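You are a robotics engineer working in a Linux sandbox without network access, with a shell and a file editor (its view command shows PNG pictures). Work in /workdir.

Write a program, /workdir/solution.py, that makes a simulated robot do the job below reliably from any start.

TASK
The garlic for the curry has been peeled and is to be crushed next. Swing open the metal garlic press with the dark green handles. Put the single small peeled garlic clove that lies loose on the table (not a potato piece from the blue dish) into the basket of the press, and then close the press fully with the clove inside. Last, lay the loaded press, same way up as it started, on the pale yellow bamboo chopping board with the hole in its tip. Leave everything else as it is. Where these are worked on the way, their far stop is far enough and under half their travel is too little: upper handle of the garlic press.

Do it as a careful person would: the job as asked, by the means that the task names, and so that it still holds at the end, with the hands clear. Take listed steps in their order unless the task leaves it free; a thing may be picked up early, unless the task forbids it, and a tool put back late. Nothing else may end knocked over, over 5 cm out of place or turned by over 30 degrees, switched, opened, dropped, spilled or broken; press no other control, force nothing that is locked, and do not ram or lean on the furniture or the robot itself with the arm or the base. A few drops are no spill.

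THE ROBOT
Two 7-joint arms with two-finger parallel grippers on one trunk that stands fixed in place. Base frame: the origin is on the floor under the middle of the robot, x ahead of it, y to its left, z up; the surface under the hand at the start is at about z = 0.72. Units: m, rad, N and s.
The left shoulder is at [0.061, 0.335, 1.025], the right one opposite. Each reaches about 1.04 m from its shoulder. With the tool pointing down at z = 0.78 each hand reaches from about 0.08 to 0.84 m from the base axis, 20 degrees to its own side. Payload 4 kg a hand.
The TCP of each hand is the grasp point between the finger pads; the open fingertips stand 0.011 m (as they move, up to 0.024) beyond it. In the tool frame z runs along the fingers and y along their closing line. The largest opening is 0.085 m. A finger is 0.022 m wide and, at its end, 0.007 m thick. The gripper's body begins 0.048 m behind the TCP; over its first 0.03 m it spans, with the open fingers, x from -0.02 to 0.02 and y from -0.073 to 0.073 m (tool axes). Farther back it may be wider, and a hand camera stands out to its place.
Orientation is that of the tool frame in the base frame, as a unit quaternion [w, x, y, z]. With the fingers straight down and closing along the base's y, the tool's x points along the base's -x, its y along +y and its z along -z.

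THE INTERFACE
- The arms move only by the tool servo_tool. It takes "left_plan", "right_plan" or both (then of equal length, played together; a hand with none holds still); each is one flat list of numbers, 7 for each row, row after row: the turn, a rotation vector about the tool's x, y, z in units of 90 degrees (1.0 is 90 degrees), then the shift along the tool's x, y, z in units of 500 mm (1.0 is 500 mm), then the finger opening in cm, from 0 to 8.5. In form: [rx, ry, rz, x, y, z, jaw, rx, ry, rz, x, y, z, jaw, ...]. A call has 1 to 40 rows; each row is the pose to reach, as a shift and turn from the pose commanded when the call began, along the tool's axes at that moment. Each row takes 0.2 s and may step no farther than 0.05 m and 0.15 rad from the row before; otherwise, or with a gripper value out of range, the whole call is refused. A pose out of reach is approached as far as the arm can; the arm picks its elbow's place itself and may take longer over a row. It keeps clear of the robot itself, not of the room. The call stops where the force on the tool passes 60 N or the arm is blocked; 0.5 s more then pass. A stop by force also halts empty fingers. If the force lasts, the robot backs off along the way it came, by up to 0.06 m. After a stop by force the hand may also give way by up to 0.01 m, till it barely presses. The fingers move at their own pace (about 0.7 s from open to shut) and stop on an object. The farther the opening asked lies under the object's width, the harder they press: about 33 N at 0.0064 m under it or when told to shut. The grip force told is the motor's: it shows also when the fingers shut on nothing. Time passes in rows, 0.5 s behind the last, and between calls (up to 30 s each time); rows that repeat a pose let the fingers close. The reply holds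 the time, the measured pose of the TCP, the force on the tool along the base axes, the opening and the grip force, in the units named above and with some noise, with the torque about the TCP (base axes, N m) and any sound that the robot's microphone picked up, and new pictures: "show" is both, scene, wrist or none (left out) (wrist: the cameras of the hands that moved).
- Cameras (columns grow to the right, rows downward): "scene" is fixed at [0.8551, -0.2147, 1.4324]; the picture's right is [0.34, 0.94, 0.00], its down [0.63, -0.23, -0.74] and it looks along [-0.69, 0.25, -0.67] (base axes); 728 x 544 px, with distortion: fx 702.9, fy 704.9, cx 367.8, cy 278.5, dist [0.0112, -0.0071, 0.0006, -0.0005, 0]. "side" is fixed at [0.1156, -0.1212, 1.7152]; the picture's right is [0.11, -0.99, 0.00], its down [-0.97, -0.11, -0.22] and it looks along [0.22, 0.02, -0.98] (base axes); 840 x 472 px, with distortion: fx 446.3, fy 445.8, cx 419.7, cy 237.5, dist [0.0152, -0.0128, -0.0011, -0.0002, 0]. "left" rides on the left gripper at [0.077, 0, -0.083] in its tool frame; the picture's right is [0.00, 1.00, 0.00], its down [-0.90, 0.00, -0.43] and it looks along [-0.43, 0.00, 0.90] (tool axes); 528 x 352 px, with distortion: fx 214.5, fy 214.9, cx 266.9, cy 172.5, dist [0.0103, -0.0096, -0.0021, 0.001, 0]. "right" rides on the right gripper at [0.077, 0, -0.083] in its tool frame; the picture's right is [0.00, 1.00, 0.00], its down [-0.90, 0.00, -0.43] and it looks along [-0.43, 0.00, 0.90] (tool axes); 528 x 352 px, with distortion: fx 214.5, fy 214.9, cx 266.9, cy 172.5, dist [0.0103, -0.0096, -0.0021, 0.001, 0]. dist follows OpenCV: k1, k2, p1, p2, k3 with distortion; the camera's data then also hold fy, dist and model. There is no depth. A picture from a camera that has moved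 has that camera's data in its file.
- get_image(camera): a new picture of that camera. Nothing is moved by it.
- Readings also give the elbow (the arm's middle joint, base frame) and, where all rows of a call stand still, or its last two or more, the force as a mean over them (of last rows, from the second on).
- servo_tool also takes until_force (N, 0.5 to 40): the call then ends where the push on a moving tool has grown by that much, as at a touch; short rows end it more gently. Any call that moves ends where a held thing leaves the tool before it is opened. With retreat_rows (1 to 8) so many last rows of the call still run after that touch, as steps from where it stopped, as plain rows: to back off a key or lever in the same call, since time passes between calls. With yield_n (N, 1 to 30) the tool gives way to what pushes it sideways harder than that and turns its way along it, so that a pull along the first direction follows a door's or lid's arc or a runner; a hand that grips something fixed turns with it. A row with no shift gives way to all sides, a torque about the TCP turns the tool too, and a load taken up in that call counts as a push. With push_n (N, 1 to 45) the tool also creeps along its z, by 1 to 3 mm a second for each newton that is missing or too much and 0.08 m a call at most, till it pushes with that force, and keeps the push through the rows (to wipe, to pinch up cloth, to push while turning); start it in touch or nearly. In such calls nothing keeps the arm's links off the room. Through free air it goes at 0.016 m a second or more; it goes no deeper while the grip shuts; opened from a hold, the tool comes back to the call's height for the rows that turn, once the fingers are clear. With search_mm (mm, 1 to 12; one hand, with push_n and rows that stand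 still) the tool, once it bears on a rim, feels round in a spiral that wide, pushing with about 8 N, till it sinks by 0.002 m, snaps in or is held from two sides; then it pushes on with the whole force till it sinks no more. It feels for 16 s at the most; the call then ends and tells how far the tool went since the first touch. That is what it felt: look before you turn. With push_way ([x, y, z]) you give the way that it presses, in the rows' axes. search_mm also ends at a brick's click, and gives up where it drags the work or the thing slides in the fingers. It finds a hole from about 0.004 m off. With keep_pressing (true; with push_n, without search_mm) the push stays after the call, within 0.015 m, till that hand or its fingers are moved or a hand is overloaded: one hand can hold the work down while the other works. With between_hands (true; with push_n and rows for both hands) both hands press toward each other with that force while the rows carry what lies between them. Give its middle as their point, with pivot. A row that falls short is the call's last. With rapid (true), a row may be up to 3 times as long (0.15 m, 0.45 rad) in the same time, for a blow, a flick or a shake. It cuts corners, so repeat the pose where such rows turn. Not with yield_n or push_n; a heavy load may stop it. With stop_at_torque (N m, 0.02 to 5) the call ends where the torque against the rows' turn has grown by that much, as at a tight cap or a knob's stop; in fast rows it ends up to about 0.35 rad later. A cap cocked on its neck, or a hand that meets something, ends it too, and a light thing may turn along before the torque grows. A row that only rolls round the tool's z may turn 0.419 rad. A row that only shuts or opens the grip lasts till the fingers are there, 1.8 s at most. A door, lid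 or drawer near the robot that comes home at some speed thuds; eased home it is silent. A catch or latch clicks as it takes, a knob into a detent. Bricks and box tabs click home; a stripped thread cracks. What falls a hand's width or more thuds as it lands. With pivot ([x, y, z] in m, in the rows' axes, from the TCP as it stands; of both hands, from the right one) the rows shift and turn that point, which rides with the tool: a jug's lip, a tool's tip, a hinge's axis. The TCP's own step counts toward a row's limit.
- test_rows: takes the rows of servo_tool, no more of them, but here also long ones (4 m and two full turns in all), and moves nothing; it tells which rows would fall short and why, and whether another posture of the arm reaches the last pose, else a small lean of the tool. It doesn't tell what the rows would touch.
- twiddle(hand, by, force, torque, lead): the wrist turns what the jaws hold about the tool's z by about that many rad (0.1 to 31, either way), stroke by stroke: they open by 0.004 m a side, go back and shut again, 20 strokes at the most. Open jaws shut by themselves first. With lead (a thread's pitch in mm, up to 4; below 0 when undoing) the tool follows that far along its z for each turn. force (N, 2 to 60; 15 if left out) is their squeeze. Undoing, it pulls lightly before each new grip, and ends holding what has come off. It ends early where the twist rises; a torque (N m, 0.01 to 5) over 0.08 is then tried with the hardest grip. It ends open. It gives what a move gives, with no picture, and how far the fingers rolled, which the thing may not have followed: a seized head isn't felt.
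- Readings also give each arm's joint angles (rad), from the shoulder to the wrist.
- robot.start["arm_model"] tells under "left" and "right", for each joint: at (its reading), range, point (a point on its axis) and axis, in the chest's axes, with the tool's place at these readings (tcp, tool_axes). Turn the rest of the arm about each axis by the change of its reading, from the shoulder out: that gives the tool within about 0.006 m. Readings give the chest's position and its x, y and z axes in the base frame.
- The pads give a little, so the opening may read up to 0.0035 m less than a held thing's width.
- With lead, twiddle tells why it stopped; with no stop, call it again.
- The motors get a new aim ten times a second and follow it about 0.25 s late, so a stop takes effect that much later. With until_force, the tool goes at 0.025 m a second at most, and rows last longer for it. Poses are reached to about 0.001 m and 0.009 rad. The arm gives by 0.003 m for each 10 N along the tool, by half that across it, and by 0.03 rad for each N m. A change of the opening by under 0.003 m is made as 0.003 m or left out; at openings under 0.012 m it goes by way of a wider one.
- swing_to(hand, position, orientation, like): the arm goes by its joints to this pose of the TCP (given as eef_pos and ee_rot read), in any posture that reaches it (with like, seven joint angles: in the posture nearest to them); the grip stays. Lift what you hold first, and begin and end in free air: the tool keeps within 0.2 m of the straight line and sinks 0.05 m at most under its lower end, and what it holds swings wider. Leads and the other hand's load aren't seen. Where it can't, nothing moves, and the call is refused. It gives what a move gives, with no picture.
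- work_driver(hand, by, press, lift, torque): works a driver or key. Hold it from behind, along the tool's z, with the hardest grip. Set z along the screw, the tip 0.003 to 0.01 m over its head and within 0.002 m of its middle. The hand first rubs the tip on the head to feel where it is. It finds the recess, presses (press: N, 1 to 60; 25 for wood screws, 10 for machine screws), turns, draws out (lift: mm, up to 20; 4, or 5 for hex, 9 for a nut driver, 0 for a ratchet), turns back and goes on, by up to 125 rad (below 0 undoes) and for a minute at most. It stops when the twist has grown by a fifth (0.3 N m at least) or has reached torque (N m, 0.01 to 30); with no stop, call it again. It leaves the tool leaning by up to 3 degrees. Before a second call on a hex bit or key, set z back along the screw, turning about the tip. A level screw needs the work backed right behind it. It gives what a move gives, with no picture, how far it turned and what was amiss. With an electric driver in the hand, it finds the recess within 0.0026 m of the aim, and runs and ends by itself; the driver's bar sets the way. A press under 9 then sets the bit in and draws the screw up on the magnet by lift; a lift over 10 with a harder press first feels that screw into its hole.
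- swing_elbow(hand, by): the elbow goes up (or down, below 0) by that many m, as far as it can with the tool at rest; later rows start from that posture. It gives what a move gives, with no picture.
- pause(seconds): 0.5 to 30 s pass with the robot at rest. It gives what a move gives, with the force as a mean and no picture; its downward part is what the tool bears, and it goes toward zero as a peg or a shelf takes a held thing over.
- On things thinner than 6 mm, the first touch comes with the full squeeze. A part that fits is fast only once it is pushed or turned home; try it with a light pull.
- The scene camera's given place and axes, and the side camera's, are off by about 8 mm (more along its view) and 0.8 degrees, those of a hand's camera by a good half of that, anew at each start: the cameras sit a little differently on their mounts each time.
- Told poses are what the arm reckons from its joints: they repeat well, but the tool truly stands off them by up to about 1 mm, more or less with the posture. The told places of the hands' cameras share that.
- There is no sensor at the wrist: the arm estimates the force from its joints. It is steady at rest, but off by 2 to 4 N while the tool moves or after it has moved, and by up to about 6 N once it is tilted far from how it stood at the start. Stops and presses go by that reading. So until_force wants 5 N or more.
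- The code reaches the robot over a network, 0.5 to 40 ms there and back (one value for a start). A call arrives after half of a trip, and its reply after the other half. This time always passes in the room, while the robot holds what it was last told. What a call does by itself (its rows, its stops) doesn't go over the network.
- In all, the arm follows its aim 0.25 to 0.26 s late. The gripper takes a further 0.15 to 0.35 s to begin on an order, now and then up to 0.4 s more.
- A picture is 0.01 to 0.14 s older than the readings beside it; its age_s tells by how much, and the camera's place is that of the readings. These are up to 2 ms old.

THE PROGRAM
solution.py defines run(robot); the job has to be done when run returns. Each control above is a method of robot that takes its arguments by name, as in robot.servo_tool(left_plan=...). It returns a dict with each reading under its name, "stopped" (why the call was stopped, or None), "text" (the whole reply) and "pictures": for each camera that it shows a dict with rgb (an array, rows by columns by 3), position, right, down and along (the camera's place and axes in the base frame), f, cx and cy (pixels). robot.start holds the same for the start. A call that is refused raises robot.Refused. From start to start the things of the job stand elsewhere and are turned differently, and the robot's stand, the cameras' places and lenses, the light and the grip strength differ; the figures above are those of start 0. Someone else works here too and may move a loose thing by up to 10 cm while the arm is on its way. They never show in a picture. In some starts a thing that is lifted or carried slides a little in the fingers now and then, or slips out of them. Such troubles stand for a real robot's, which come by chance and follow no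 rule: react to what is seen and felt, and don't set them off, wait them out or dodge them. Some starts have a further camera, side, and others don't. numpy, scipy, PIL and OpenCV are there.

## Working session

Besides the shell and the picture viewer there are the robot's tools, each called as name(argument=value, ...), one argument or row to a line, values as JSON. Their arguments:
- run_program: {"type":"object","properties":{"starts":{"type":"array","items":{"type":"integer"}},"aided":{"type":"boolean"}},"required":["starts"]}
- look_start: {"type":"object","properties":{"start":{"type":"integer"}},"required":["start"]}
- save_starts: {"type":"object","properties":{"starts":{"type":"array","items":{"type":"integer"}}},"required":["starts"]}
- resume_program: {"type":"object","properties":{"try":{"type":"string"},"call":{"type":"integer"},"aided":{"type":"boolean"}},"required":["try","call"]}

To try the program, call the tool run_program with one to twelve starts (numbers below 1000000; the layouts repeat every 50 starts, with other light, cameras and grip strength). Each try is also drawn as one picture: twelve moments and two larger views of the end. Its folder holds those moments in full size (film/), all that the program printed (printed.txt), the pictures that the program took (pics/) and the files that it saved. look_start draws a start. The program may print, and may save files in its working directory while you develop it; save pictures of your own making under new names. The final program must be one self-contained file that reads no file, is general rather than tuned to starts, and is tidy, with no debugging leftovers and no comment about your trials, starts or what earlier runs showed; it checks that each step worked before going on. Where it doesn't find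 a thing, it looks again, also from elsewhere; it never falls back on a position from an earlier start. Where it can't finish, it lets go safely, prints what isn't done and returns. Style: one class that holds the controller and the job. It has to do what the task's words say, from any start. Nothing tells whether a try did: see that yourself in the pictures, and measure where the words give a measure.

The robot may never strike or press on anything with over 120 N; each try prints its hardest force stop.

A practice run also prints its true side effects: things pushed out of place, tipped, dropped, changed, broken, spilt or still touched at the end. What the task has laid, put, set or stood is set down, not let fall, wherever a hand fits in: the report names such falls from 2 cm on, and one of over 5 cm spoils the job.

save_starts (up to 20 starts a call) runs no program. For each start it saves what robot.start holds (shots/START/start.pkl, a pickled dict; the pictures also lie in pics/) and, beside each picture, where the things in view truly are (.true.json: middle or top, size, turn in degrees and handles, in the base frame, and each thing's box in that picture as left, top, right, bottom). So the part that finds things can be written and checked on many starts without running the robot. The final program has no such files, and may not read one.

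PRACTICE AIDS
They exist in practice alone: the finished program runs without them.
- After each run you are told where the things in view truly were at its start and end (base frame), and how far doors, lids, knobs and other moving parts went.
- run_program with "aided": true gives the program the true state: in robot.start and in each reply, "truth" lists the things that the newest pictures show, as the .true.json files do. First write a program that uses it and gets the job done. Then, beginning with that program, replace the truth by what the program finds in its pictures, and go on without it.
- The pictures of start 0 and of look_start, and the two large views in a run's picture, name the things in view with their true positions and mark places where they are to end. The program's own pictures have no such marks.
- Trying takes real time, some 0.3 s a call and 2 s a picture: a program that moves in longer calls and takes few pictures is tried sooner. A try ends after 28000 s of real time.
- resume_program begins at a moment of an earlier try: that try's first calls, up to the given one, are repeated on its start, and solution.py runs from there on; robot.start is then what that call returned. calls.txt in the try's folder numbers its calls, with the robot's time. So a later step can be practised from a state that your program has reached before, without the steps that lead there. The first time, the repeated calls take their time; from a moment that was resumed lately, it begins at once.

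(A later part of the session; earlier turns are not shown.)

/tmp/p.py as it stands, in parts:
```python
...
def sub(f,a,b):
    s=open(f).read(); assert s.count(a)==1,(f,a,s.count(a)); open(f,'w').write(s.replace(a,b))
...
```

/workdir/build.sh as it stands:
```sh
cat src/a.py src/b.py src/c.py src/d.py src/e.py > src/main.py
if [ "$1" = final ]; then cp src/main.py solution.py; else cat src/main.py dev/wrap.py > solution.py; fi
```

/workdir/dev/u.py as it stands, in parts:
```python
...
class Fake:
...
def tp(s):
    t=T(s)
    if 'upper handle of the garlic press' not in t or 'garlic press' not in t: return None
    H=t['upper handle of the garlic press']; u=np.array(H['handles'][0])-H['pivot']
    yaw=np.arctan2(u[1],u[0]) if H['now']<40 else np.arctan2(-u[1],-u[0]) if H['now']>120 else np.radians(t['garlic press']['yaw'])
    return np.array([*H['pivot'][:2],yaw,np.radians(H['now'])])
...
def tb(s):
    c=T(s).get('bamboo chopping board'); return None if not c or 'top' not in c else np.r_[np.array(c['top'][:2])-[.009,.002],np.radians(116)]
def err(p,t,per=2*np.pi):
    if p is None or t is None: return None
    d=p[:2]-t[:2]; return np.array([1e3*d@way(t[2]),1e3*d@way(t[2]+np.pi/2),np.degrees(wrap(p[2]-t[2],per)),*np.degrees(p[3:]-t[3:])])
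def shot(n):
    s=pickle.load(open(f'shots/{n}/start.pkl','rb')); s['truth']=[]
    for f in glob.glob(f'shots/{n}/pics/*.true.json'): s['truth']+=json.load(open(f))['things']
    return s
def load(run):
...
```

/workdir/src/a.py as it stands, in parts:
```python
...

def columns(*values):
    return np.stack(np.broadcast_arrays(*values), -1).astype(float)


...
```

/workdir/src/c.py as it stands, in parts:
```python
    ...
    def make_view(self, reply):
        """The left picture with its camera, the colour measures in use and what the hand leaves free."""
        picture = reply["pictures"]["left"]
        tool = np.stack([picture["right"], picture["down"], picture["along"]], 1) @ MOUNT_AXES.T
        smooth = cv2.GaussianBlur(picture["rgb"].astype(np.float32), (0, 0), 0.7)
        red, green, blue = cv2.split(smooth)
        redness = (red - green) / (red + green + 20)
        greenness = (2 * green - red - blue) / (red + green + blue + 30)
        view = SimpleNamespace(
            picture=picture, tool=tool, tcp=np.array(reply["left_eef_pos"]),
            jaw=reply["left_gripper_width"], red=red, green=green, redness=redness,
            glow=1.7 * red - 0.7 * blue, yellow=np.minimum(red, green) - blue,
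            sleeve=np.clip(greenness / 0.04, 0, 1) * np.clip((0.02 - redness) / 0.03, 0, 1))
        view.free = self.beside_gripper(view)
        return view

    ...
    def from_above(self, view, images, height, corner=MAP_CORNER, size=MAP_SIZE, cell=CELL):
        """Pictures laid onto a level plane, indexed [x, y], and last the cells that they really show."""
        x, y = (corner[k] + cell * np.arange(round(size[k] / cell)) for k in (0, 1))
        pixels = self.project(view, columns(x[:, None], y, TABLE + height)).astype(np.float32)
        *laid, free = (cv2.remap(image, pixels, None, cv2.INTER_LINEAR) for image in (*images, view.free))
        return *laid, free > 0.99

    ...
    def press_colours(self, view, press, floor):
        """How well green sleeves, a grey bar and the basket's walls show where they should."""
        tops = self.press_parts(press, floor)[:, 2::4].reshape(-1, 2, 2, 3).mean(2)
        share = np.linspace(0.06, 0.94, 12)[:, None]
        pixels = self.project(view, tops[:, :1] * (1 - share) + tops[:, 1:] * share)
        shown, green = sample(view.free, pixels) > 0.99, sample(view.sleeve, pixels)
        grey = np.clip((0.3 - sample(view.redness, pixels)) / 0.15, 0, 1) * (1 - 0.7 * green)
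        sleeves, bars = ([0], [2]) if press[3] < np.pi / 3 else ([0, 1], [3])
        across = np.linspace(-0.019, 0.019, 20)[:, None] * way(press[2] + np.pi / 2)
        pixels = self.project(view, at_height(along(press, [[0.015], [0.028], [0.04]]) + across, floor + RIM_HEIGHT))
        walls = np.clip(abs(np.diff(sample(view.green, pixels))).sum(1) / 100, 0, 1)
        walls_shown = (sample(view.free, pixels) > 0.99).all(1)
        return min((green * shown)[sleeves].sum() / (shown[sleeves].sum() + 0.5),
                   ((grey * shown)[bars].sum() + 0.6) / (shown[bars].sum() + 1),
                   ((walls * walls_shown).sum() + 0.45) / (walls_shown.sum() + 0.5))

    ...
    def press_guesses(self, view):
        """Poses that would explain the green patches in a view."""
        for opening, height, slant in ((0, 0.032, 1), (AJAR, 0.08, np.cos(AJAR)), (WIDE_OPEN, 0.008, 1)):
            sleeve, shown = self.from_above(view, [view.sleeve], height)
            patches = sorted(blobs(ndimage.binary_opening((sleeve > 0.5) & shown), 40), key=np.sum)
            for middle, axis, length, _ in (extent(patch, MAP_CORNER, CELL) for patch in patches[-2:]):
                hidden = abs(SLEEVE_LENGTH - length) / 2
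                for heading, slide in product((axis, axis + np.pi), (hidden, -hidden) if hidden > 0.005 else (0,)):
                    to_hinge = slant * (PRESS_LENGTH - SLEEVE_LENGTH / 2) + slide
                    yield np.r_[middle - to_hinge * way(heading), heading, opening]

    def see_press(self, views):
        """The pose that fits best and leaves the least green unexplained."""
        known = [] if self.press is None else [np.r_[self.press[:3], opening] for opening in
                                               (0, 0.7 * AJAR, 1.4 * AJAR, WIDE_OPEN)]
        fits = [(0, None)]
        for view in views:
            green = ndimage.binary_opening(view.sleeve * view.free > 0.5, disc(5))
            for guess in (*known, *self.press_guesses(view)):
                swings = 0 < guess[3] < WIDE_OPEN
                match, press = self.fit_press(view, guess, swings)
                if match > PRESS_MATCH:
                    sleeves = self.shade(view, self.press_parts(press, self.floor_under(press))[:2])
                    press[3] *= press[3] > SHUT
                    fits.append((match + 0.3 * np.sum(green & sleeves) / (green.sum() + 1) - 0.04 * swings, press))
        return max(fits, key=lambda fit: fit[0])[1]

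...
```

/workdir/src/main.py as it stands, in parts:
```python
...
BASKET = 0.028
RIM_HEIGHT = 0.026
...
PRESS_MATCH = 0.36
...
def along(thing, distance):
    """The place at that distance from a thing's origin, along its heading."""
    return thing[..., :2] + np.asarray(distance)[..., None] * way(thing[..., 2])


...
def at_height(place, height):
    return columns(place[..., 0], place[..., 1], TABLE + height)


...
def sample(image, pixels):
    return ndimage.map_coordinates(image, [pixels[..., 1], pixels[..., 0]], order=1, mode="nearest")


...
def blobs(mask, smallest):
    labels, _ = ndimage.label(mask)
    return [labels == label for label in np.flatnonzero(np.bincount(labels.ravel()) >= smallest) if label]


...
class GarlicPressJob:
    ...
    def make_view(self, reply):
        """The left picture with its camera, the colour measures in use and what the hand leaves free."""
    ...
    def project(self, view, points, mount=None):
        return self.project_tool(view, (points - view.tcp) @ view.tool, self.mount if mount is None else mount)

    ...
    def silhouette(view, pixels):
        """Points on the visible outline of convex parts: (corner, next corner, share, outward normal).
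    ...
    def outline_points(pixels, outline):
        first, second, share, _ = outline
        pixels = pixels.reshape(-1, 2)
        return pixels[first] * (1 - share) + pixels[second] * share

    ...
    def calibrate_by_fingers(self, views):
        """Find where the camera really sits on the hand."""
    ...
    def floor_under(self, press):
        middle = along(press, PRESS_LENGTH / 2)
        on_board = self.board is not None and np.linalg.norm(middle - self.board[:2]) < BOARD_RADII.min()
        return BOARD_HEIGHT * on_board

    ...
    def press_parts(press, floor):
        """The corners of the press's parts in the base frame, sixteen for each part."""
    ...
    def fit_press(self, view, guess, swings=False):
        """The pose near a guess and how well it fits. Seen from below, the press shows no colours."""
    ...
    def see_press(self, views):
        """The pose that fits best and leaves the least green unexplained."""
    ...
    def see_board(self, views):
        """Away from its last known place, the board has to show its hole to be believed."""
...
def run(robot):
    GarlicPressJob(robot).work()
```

View /tmp/t.png

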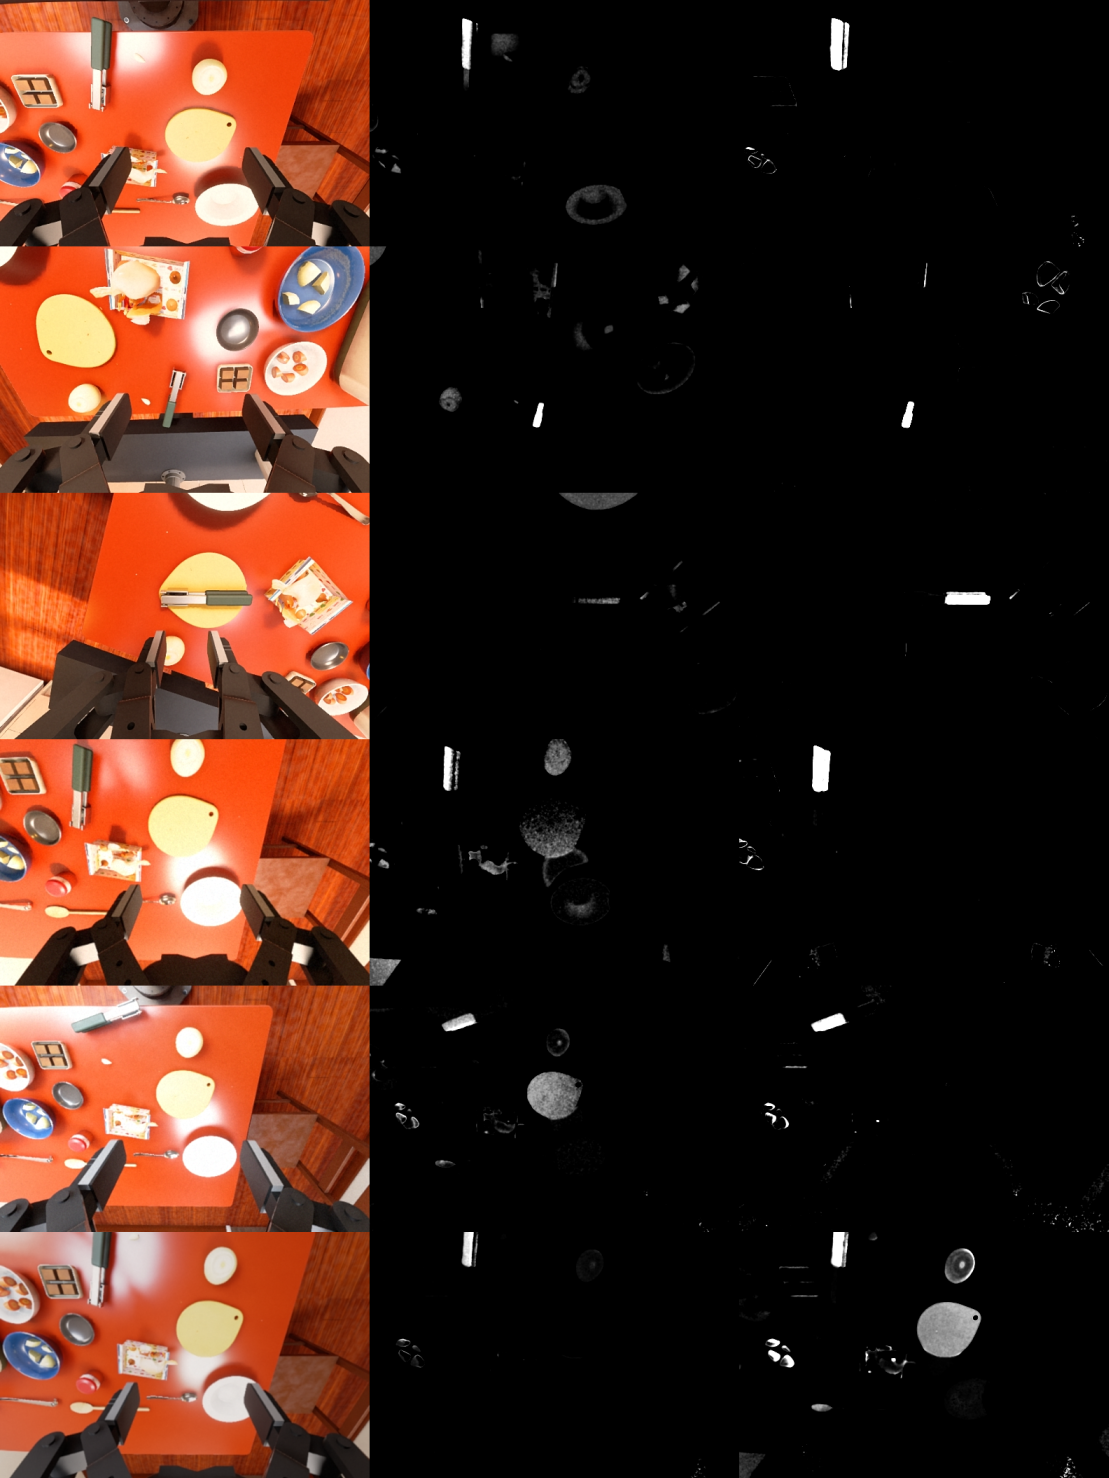

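```bash
cd /workdir && cat dev/p.py && python3 - <<'EOF'
exec(open('dev/p.py').read())
sub('src/c.py','''        greenness = (2 * green - red - blue) / (red + green + blue + 30)
        view = SimpleNamespace(
            picture=picture, tool=tool, tcp=np.array(reply["left_eef_pos"]),
            jaw=reply["left_gripper_width"], red=red, green=green, redness=redness,
            glow=1.7 * red - 0.7 * blue, yellow=np.minimum(red, green) - blue,
            sleeve=np.clip(greenness / 0.04, 0, 1) * np.clip((0.02 - redness) / 0.03, 0, 1))
''','''        greenness = (2 * green - red - blue) / (red + green + blue + 30)
        dark = ramp(0.9 * np.percentile(red, 98) - red, 20)
        view = SimpleNamespace(
            picture=picture, tool=tool, tcp=np.array(reply["left_eef_pos"]),
            jaw=reply["left_gripper_width"], red=red, green=green, redness=redness,
            glow=1.7 * red - 0.7 * blue, yellow=np.minimum(red, green) - blue,
            sleeve=dark * ramp(greenness + 0.003, 0.028) * ramp(0.08 - redness, 0.03))
''')
sub('src/a.py','''def columns(*values):''','''def ramp(value, full):
    return np.clip(value / full, 0, 1)


def columns(*values):''')
EOF
bash build.sh; for g in "1 1 1" "1.1 1 .88" ".93 1 1.1" "1.02 .98 1.02" ".97 1.03 .97"; do echo == $g; python3 dev/t9.py $g runs/03[345]_start*; done
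```

```text
import re
def sub(f,a,b):
    s=open(f).read(); assert s.count(a)==1,(f,a,s.count(a)); open(f,'w').write(s.replace(a,b))
def between(f,a,b,new):
    s=open(f).read(); i=s.index(a); k=s.index(b,i) if b else len(s); open(f,'w').write(s[:i]+new+s[k:])
== 1 1 1
survey 28 match pct [0.53, 0.53, 0.57, 0.63] bad 0 []
stock 183 match pct [0.39, 0.45, 0.51, 0.62] bad 1 [('033_start36', 172, [0.0, -12.0, 5.0, 1.0], 0.47)]
follow 416 match pct [0.2, 0.28, 0.38, 0.52] bad 6 [('033_start1', 101, None, 0.23), ('033_start15', 102, None, 0.28), ('034_start13', 103, [-41.0, -2.0, 0.0, 0.0], 0.24), ('034_start13', 105, None, 0.25), ('035_start25', 104, None, 0.23), ('035_start26', 100, None, 0.25)]
== 1.1 1 .88
survey 28 match pct [0.54, 0.55, 0.58, 0.63] bad 0 []
stock 183 match pct [0.36, 0.4, 0.54, 0.64] bad 1 [('033_start36', 172, None, 0.36)]
follow 416 match pct [0.18, 0.33, 0.45, 0.56] bad 1 [('033_start12', 70, [-41.0, 1.0, -0.0, 0.0], 0.3)]
== .93 1 1.1
survey 28 match pct [0.52, 0.54, 0.58, 0.63] bad 0 []
stock 183 match pct [0.39, 0.47, 0.54, 0.64] bad 1 [('033_start36', 172, [0.0, -12.0, 5.0, 1.0], 0.57)]
follow 416 match pct [0.14, 0.29, 0.41, 0.55] bad 7 [('033_start1', 101, None, 0.24), ('034_start13', 103, None, 0.26), ('034_start13', 105, None, 0.26), ('035_start25', 104, None, 0.22), ('035_start25', 106, None, 0.24), ('035_start26', 100, None, 0.24), ('035_start26', 102, None, 0.27)]
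== 1.02 .98 1.02
survey 28 match pct [0.53, 0.53, 0.55, 0.64] bad 0 []
stock 183 match pct [0.24, 0.41, 0.49, 0.64] bad 3 [('033_start23', 145, None, 0.24), ('033_start36', 172, [0.0, -12.0, 5.0, 1.0], 0.45), ('035_start28', 144, None, 0.31)]
follow 416 match pct [0.2, 0.41, 0.48, 0.6] bad 0 []
== .97 1.03 .97
survey 28 match pct [0.46, 0.46, 0.52, 0.63] bad 13 [('033_start1', 13, None, 0.63), ('033_start12', 13, None, 0.57), ('033_start15', 13, None, 0.53), ('033_start17', 13, [267.0, 8.0, -178.0, 0.0], 0.59), ('033_start36', 13, None, 0.46), ('034_start36', 13, None, 0.46), ('034_start4', 13, None, 0.52), ('034_start9', 13, None, 0.66)]
stock 183 match pct [0.18, 0.21, 0.24, 0.52] bad 41 [('033_start1', 96, None, 0.23), ('033_start12', 27, None, 0.28), ('033_start12', 110, None, 0.22), ('033_start15', 99, None, 0.25), ('033_start16', 100, None, 0.23), ('033_start17', 99, None, 0.25), ('033_start36', 42, None, 0.18), ('033_start36', 56, None, 0.23)]
follow 416 match pct [0.16, 0.18, 0.21, 0.31] bad 184 [('033_start1', 41, None, 0.21), ('033_start1', 44, None, 0.22), ('033_start1', 99, None, 0.22), ('033_start1', 101, None, 0.22), ('033_start1', 115, None, 0.2), ('033_start1', 117, None, 0.23), ('033_start12', 56, None, 0.2), ('033_start12', 59, None, 0.24)]
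```

```bash
cd /workdir && python3 - <<'EOF'
exec(open('dev/p.py').read())
sub('src/c.py','ramp(greenness + 0.003, 0.028)','ramp(greenness, 0.035)')
sub('src/c.py','''        shown, green = sample(view.free, pixels) > 0.99, sample(view.sleeve, pixels)
        grey = np.clip((0.3 - sample(view.redness, pixels)) / 0.15, 0, 1) * (1 - 0.7 * green)
''','''        shown = sample(view.free, pixels) > 0.99
        green, redness = sample(view.sleeve, pixels), sample(view.redness, pixels)
        grey = ramp(0.3 - redness, 0.15) * (1 - 0.7 * green * ramp(0.01 - redness, 0.03))
''')
EOF
bash build.sh; for g in "1 1 1" "1.1 1 .88" ".93 1 1.1" "1.015 .985 1.015" ".98 1.02 .98"; do echo == $g; python3 dev/t9.py $g runs/03[345]_start*; done
```

```text
== 1 1 1
survey 28 match pct [0.53, 0.53, 0.58, 0.64] bad 0 []
stock 183 match pct [0.47, 0.51, 0.57, 0.66] bad 1 [('033_start36', 172, [0.0, -12.0, 5.0, 1.0], 0.47)]
follow 416 match pct [0.2, 0.43, 0.48, 0.61] bad 0 []
== 1.1 1 .88
survey 28 match pct [0.54, 0.55, 0.58, 0.63] bad 0 []
stock 183 match pct [0.36, 0.45, 0.57, 0.67] bad 1 [('033_start36', 172, None, 0.36)]
follow 416 match pct [0.22, 0.45, 0.49, 0.6] bad 0 []
== .93 1 1.1
survey 28 match pct [0.52, 0.54, 0.58, 0.63] bad 0 []
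stock 183 match pct [0.46, 0.52, 0.55, 0.65] bad 1 [('033_start36', 172, [0.0, -12.0, 5.0, 1.0], 0.57)]
follow 416 match pct [0.14, 0.42, 0.46, 0.6] bad 0 []
== 1.015 .985 1.015
survey 28 match pct [0.51, 0.52, 0.54, 0.63] bad 0 []
stock 183 match pct [0.27, 0.35, 0.47, 0.63] bad 6 [('033_start16', 113, None, 0.33), ('033_start23', 145, None, 0.27), ('033_start36', 172, [0.0, -12.0, 5.0, 1.0], 0.46), ('034_start6', 40, None, 0.34), ('035_start26', 162, None, 0.36), ('035_start28', 144, None, 0.31)]
follow 416 match pct [0.2, 0.4, 0.47, 0.59] bad 0 []
== .98 1.02 .98
survey 28 match pct [0.52, 0.52, 0.56, 0.62] bad 2 [('033_start1', 13, [0.0, -15.0, 5.0, 0.0], 0.62), ('033_start15', 13, None, 0.52)]
stock 183 match pct [0.32, 0.43, 0.49, 0.61] bad 3 [('033_start12', 27, None, 0.32), ('033_start17', 112, [264.0, -3.0, 180.0, 0.0], 0.47), ('033_start36', 172, [0.0, -12.0, 5.0, 1.0], 0.5)]
follow 416 match pct [0.17, 0.27, 0.39, 0.54] bad 8 [('033_start12', 70, None, 0.26), ('033_start12', 94, None, 0.27), ('033_start15', 57, None, 0.27), ('033_start15', 83, None, 0.24), ('035_start19', 57, None, 0.26), ('035_start19', 81, None, 0.26), ('035_start25', 61, None, 0.27), ('035_start25', 134, None, 0.23)]
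```

```bash
cd /workdir && python3 - <<'EOF'
exec(open('dev/p.py').read())
sub('src/c.py','''        green, redness = sample(view.sleeve, pixels), sample(view.redness, pixels)
        grey = ramp(0.3 - redness, 0.15) * (1 - 0.7 * green * ramp(0.01 - redness, 0.03))
''','''        green, vivid, redness = (sample(image, pixels) for image in (view.sleeve, view.vivid, view.redness))
        grey = ramp(0.3 - redness, 0.15) * (1 - 0.7 * vivid)
''')
sub('src/c.py','''        dark = ramp(0.9 * np.percentile(red, 98) - red, 20)
''','''        dull = ramp(0.9 * np.percentile(red, 98) - red, 20) * ramp(0.08 - redness, 0.03)
''')
sub('src/c.py','''            sleeve=dark * ramp(greenness, 0.035) * ramp(0.08 - redness, 0.03))''','''            sleeve=dull * ramp(greenness, 0.03), vivid=dull * ramp(greenness - 0.03, 0.03))''')
sub('src/c.py','''            sleeve, shown = self.from_above(view, [view.sleeve], height)
            patches = sorted(blobs(ndimage.binary_opening((sleeve > 0.5) & shown), 40), key=np.sum)
            for middle, axis, length, _ in (extent(patch, MAP_CORNER, CELL) for patch in patches[-2:]):
''','''            *greens, shown = self.from_above(view, [view.sleeve, view.vivid], height)
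            patches = [patch for green in greens for patch in
                       sorted(blobs(ndimage.binary_opening((green > 0.5) & shown), 40), key=np.sum)[-2:]]
            for middle, axis, length, _ in (extent(patch, MAP_CORNER, CELL) for patch in patches):
''')
EOF
bash build.sh; for g in "1 1 1" "1.1 1 .88" ".93 1 1.1" "1.015 .985 1.015" ".98 1.02 .98"; do echo == $g; python3 dev/t9.py $g runs/03[345]_start*; done
```

```text
== 1 1 1
survey 28 match pct [0.53, 0.53, 0.6, 0.64] bad 0 []
stock 183 match pct [0.47, 0.51, 0.58, 0.66] bad 1 [('033_start36', 172, [0.0, -12.0, 5.0, 1.0], 0.47)]
follow 416 match pct [0.2, 0.43, 0.48, 0.61] bad 0 []
== 1.1 1 .88
survey 28 match pct [0.54, 0.55, 0.58, 0.63] bad 0 []
stock 183 match pct [0.36, 0.45, 0.57, 0.67] bad 1 [('033_start36', 172, None, 0.36)]
follow 416 match pct [0.22, 0.45, 0.49, 0.6] bad 0 []
== .93 1 1.1
survey 28 match pct [0.53, 0.54, 0.59, 0.64] bad 0 []
stock 183 match pct [0.5, 0.53, 0.57, 0.66] bad 1 [('033_start36', 172, [0.0, -12.0, 5.0, 1.0], 0.57)]
follow 416 match pct [0.14, 0.43, 0.47, 0.62] bad 0 []
== 1.015 .985 1.015
survey 28 match pct [0.53, 0.53, 0.55, 0.64] bad 0 []
stock 183 match pct [0.32, 0.41, 0.5, 0.64] bad 2 [('033_start23', 145, None, 0.32), ('033_start36', 172, [0.0, -12.0, 5.0, 1.0], 0.46)]
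follow 416 match pct [0.2, 0.42, 0.48, 0.6] bad 0 []
== .98 1.02 .98
survey 28 match pct [0.53, 0.53, 0.59, 0.64] bad 0 []
stock 183 match pct [0.49, 0.52, 0.57, 0.65] bad 1 [('033_start36', 172, [0.0, -12.0, 5.0, 1.0], 0.5)]
follow 416 match pct [0.2, 0.37, 0.46, 0.57] bad 3 [('035_start25', 106, None, 0.27), ('035_start26', 100, None, 0.24), ('035_start26', 102, None, 0.27)]
```

```bash
cd /workdir && cat > dev/t10.py <<'EOF'
# single-view recognition: false results on shots and on recorded high views
exec(open('dev/u.py').read())
from multiprocessing import Pool
import os
cv2.setNumThreads(1)
def judge(e,tol=15):
    return 'none' if e is None else 'ok' if np.hypot(*e[:2])<tol and abs(e[2])<12 else 'WRONG'
def a(n):
    s=shot(n); j=GarlicPressJob(Fake(s)); v=j.make_view(s); j.calibrate_by_fingers([v])
    b=j.see_board([v]); eb=err(b,tb(s)); j.board=tb(s)
    p=j.see_press([v]); ep=err(p,tp(s))
    return [('board',judge(eb),n,eb),('press',judge(ep),n,ep)]
def b(run):
    D=pickle.load(open(run+'/log.pkl','rb')); L=D['log']; j=GarlicPressJob(Fake(L[0])); j.mount=D['mount']
    j.board=next(tb(s) for s in L if tb(s) is not None); res=[]; t=None
    for n,s in enumerate(L[:200]):
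        t=tp(s) if tp(s) is not None else t
        if 'left' not in s.get('pictures',{}) or s['left_eef_pos'][2]<.96 or t is None: continue
        e=err(j.see_press([j.make_view(s)]),t); res.append(('blind',judge(e),(run[5:],n),e))
    return res
with Pool(2) as P:
    R=sum(P.map(a,sorted(map(int,os.listdir('shots')))),[])+sum(P.map(b,sorted(glob.glob('runs/03[3-9]_start*'))),[])
print(Counter((r[0],r[1]) for r in R))
for r in R:
    if r[1]=='WRONG': print(r)
print([r[2] for r in R if r[:2]==('board','none')])
EOF
time python3 dev/t10.py
```

```text
Counter({('blind', 'ok'): 348, ('board', 'ok'): 120, ('press', 'ok'): 99, ('blind', 'none'): 69, ('press', 'none'): 20, ('blind', 'WRONG'): 5, ('press', 'WRONG'): 1})
('press', 'WRONG', 62, array([268.1,  -0.7, 179.7,   0. ]))
('blind', 'WRONG', ('033_start23', 102), array([ -2.2,   2.3, -13. , -25.2]))
('blind', 'WRONG', ('034_start5', 117), array([268.5,  -1.7, 179.4,   0. ]))
('blind', 'WRONG', ('034_start6', 13), array([ 264. ,    0.3, -179.9,    0. ]))
('blind', 'WRONG', ('035_start26', 97), array([ -4.9,   0.9, -14.1, -30. ]))
('blind', 'WRONG', ('035_start26', 135), array([262.2,   0.3, 179.8,   0. ]))
[]
real	1m46.417s
user	3m17.547s
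sys	0m1.159s
```

```bash
cd /workdir && cat > /tmp/c5.py <<'EOF'
exec(open('dev/u.py').read())
ims=[]
for run,n in (('034_start5',117),('034_start6',13),('035_start26',135),(62,0)):
    if n:
        D=pickle.load(open(f'runs/{run}/log.pkl','rb')); L=D['log']; j=GarlicPressJob(Fake(L[0])); j.mount=D['mount']; s=L[n]; j.board=next(tb(s) for s in L if tb(s) is not None); v=j.make_view(s)
    else:
        s=shot(run); j=GarlicPressJob(Fake(s)); v=j.make_view(s); j.calibrate_by_fingers([v]); j.board=tb(s)
    p=j.see_press([v]); print(run,j.fit_press(v,p)[0], j.fit_press(v,tp(s))[0] if tp(s) is not None else None)
    im=s['pictures']['left']['rgb'].copy(); px=j.project(v,j.press_parts(p,j.floor_under(p)))
    for x,y in j.outline_points(px,j.silhouette(v,px)): cv2.circle(im,(int(x+.5),int(y+.5)),0,(0,255,255),-1)
    ims.append(im)
cv2.imwrite('/tmp/t.png',np.vstack([np.hstack(ims[:2]),np.hstack(ims[2:])])[...,::-1])
EOF
python3 /tmp/c5.py
```

```text
034_start5 0.36470591086967374 0.5863432570507652
034_start6 0.47637324572685696 0.42139274106320956
035_start26 0.18137046223364095 0.6398024368286133
62 0.5058879927678106 0.616464899841726
```

View /tmp/t.png

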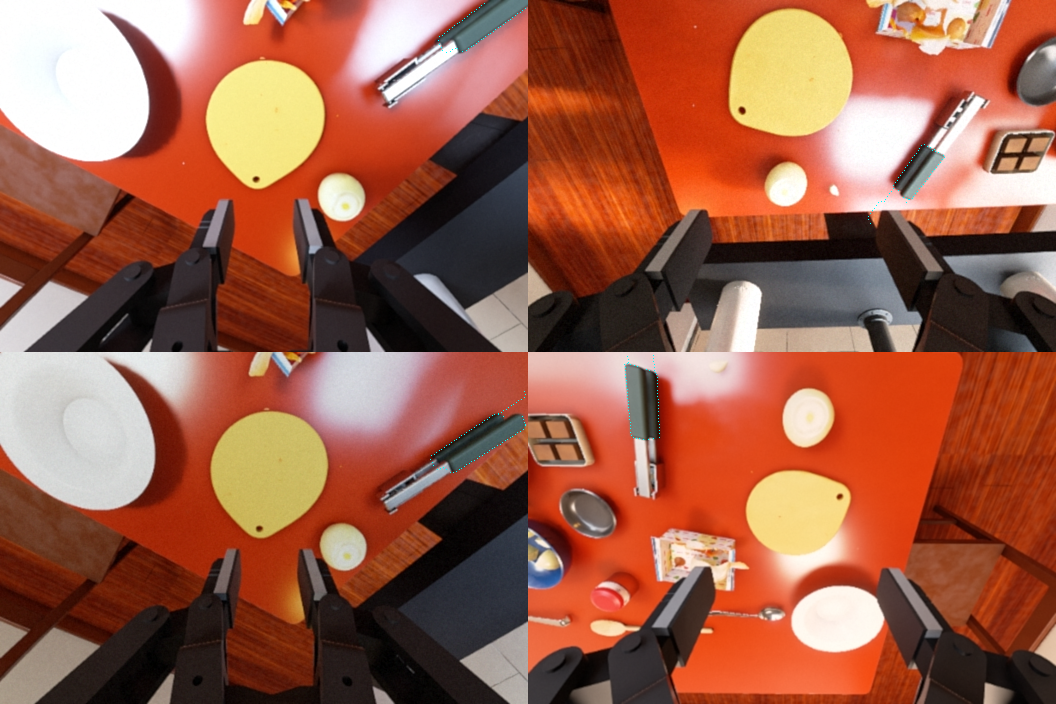

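```bash
cd /workdir && python3 - <<'EOF'
exec(open('dev/p.py').read())
sub('src/c.py','''                if match > PRESS_MATCH:
                    sleeves''','''                basket = self.project(view, at_height(along(press, [BASKET]), RIM_HEIGHT))
                if match > PRESS_MATCH and sample(view.free, basket).all():
                    sleeves''')
sub('src/c.py','"""The pose that fits best and leaves the least green unexplained."""','"""The pose that has its basket in view, fits best and leaves the least green unexplained."""')
EOF
bash build.sh; python3 dev/t10.py;  python3 dev/t9.py 1 1 1 runs/03[345]_start*
```

```text
Counter({('blind', 'ok'): 347, ('board', 'ok'): 120, ('press', 'ok'): 98, ('blind', 'none'): 73, ('press', 'none'): 22, ('blind', 'WRONG'): 2})
('blind', 'WRONG', ('033_start23', 102), array([ -2.2,   2.3, -13. , -25.2]))
('blind', 'WRONG', ('035_start26', 97), array([ -4.9,   0.9, -14.1, -30. ]))
[]
survey 28 match pct [0.53, 0.53, 0.6, 0.64] bad 0 []
stock 183 match pct [0.47, 0.51, 0.58, 0.66] bad 1 [('033_start36', 172, [0.0, -12.0, 5.0, 1.0], 0.47)]
follow 416 match pct [0.2, 0.43, 0.48, 0.61] bad 0 []
```

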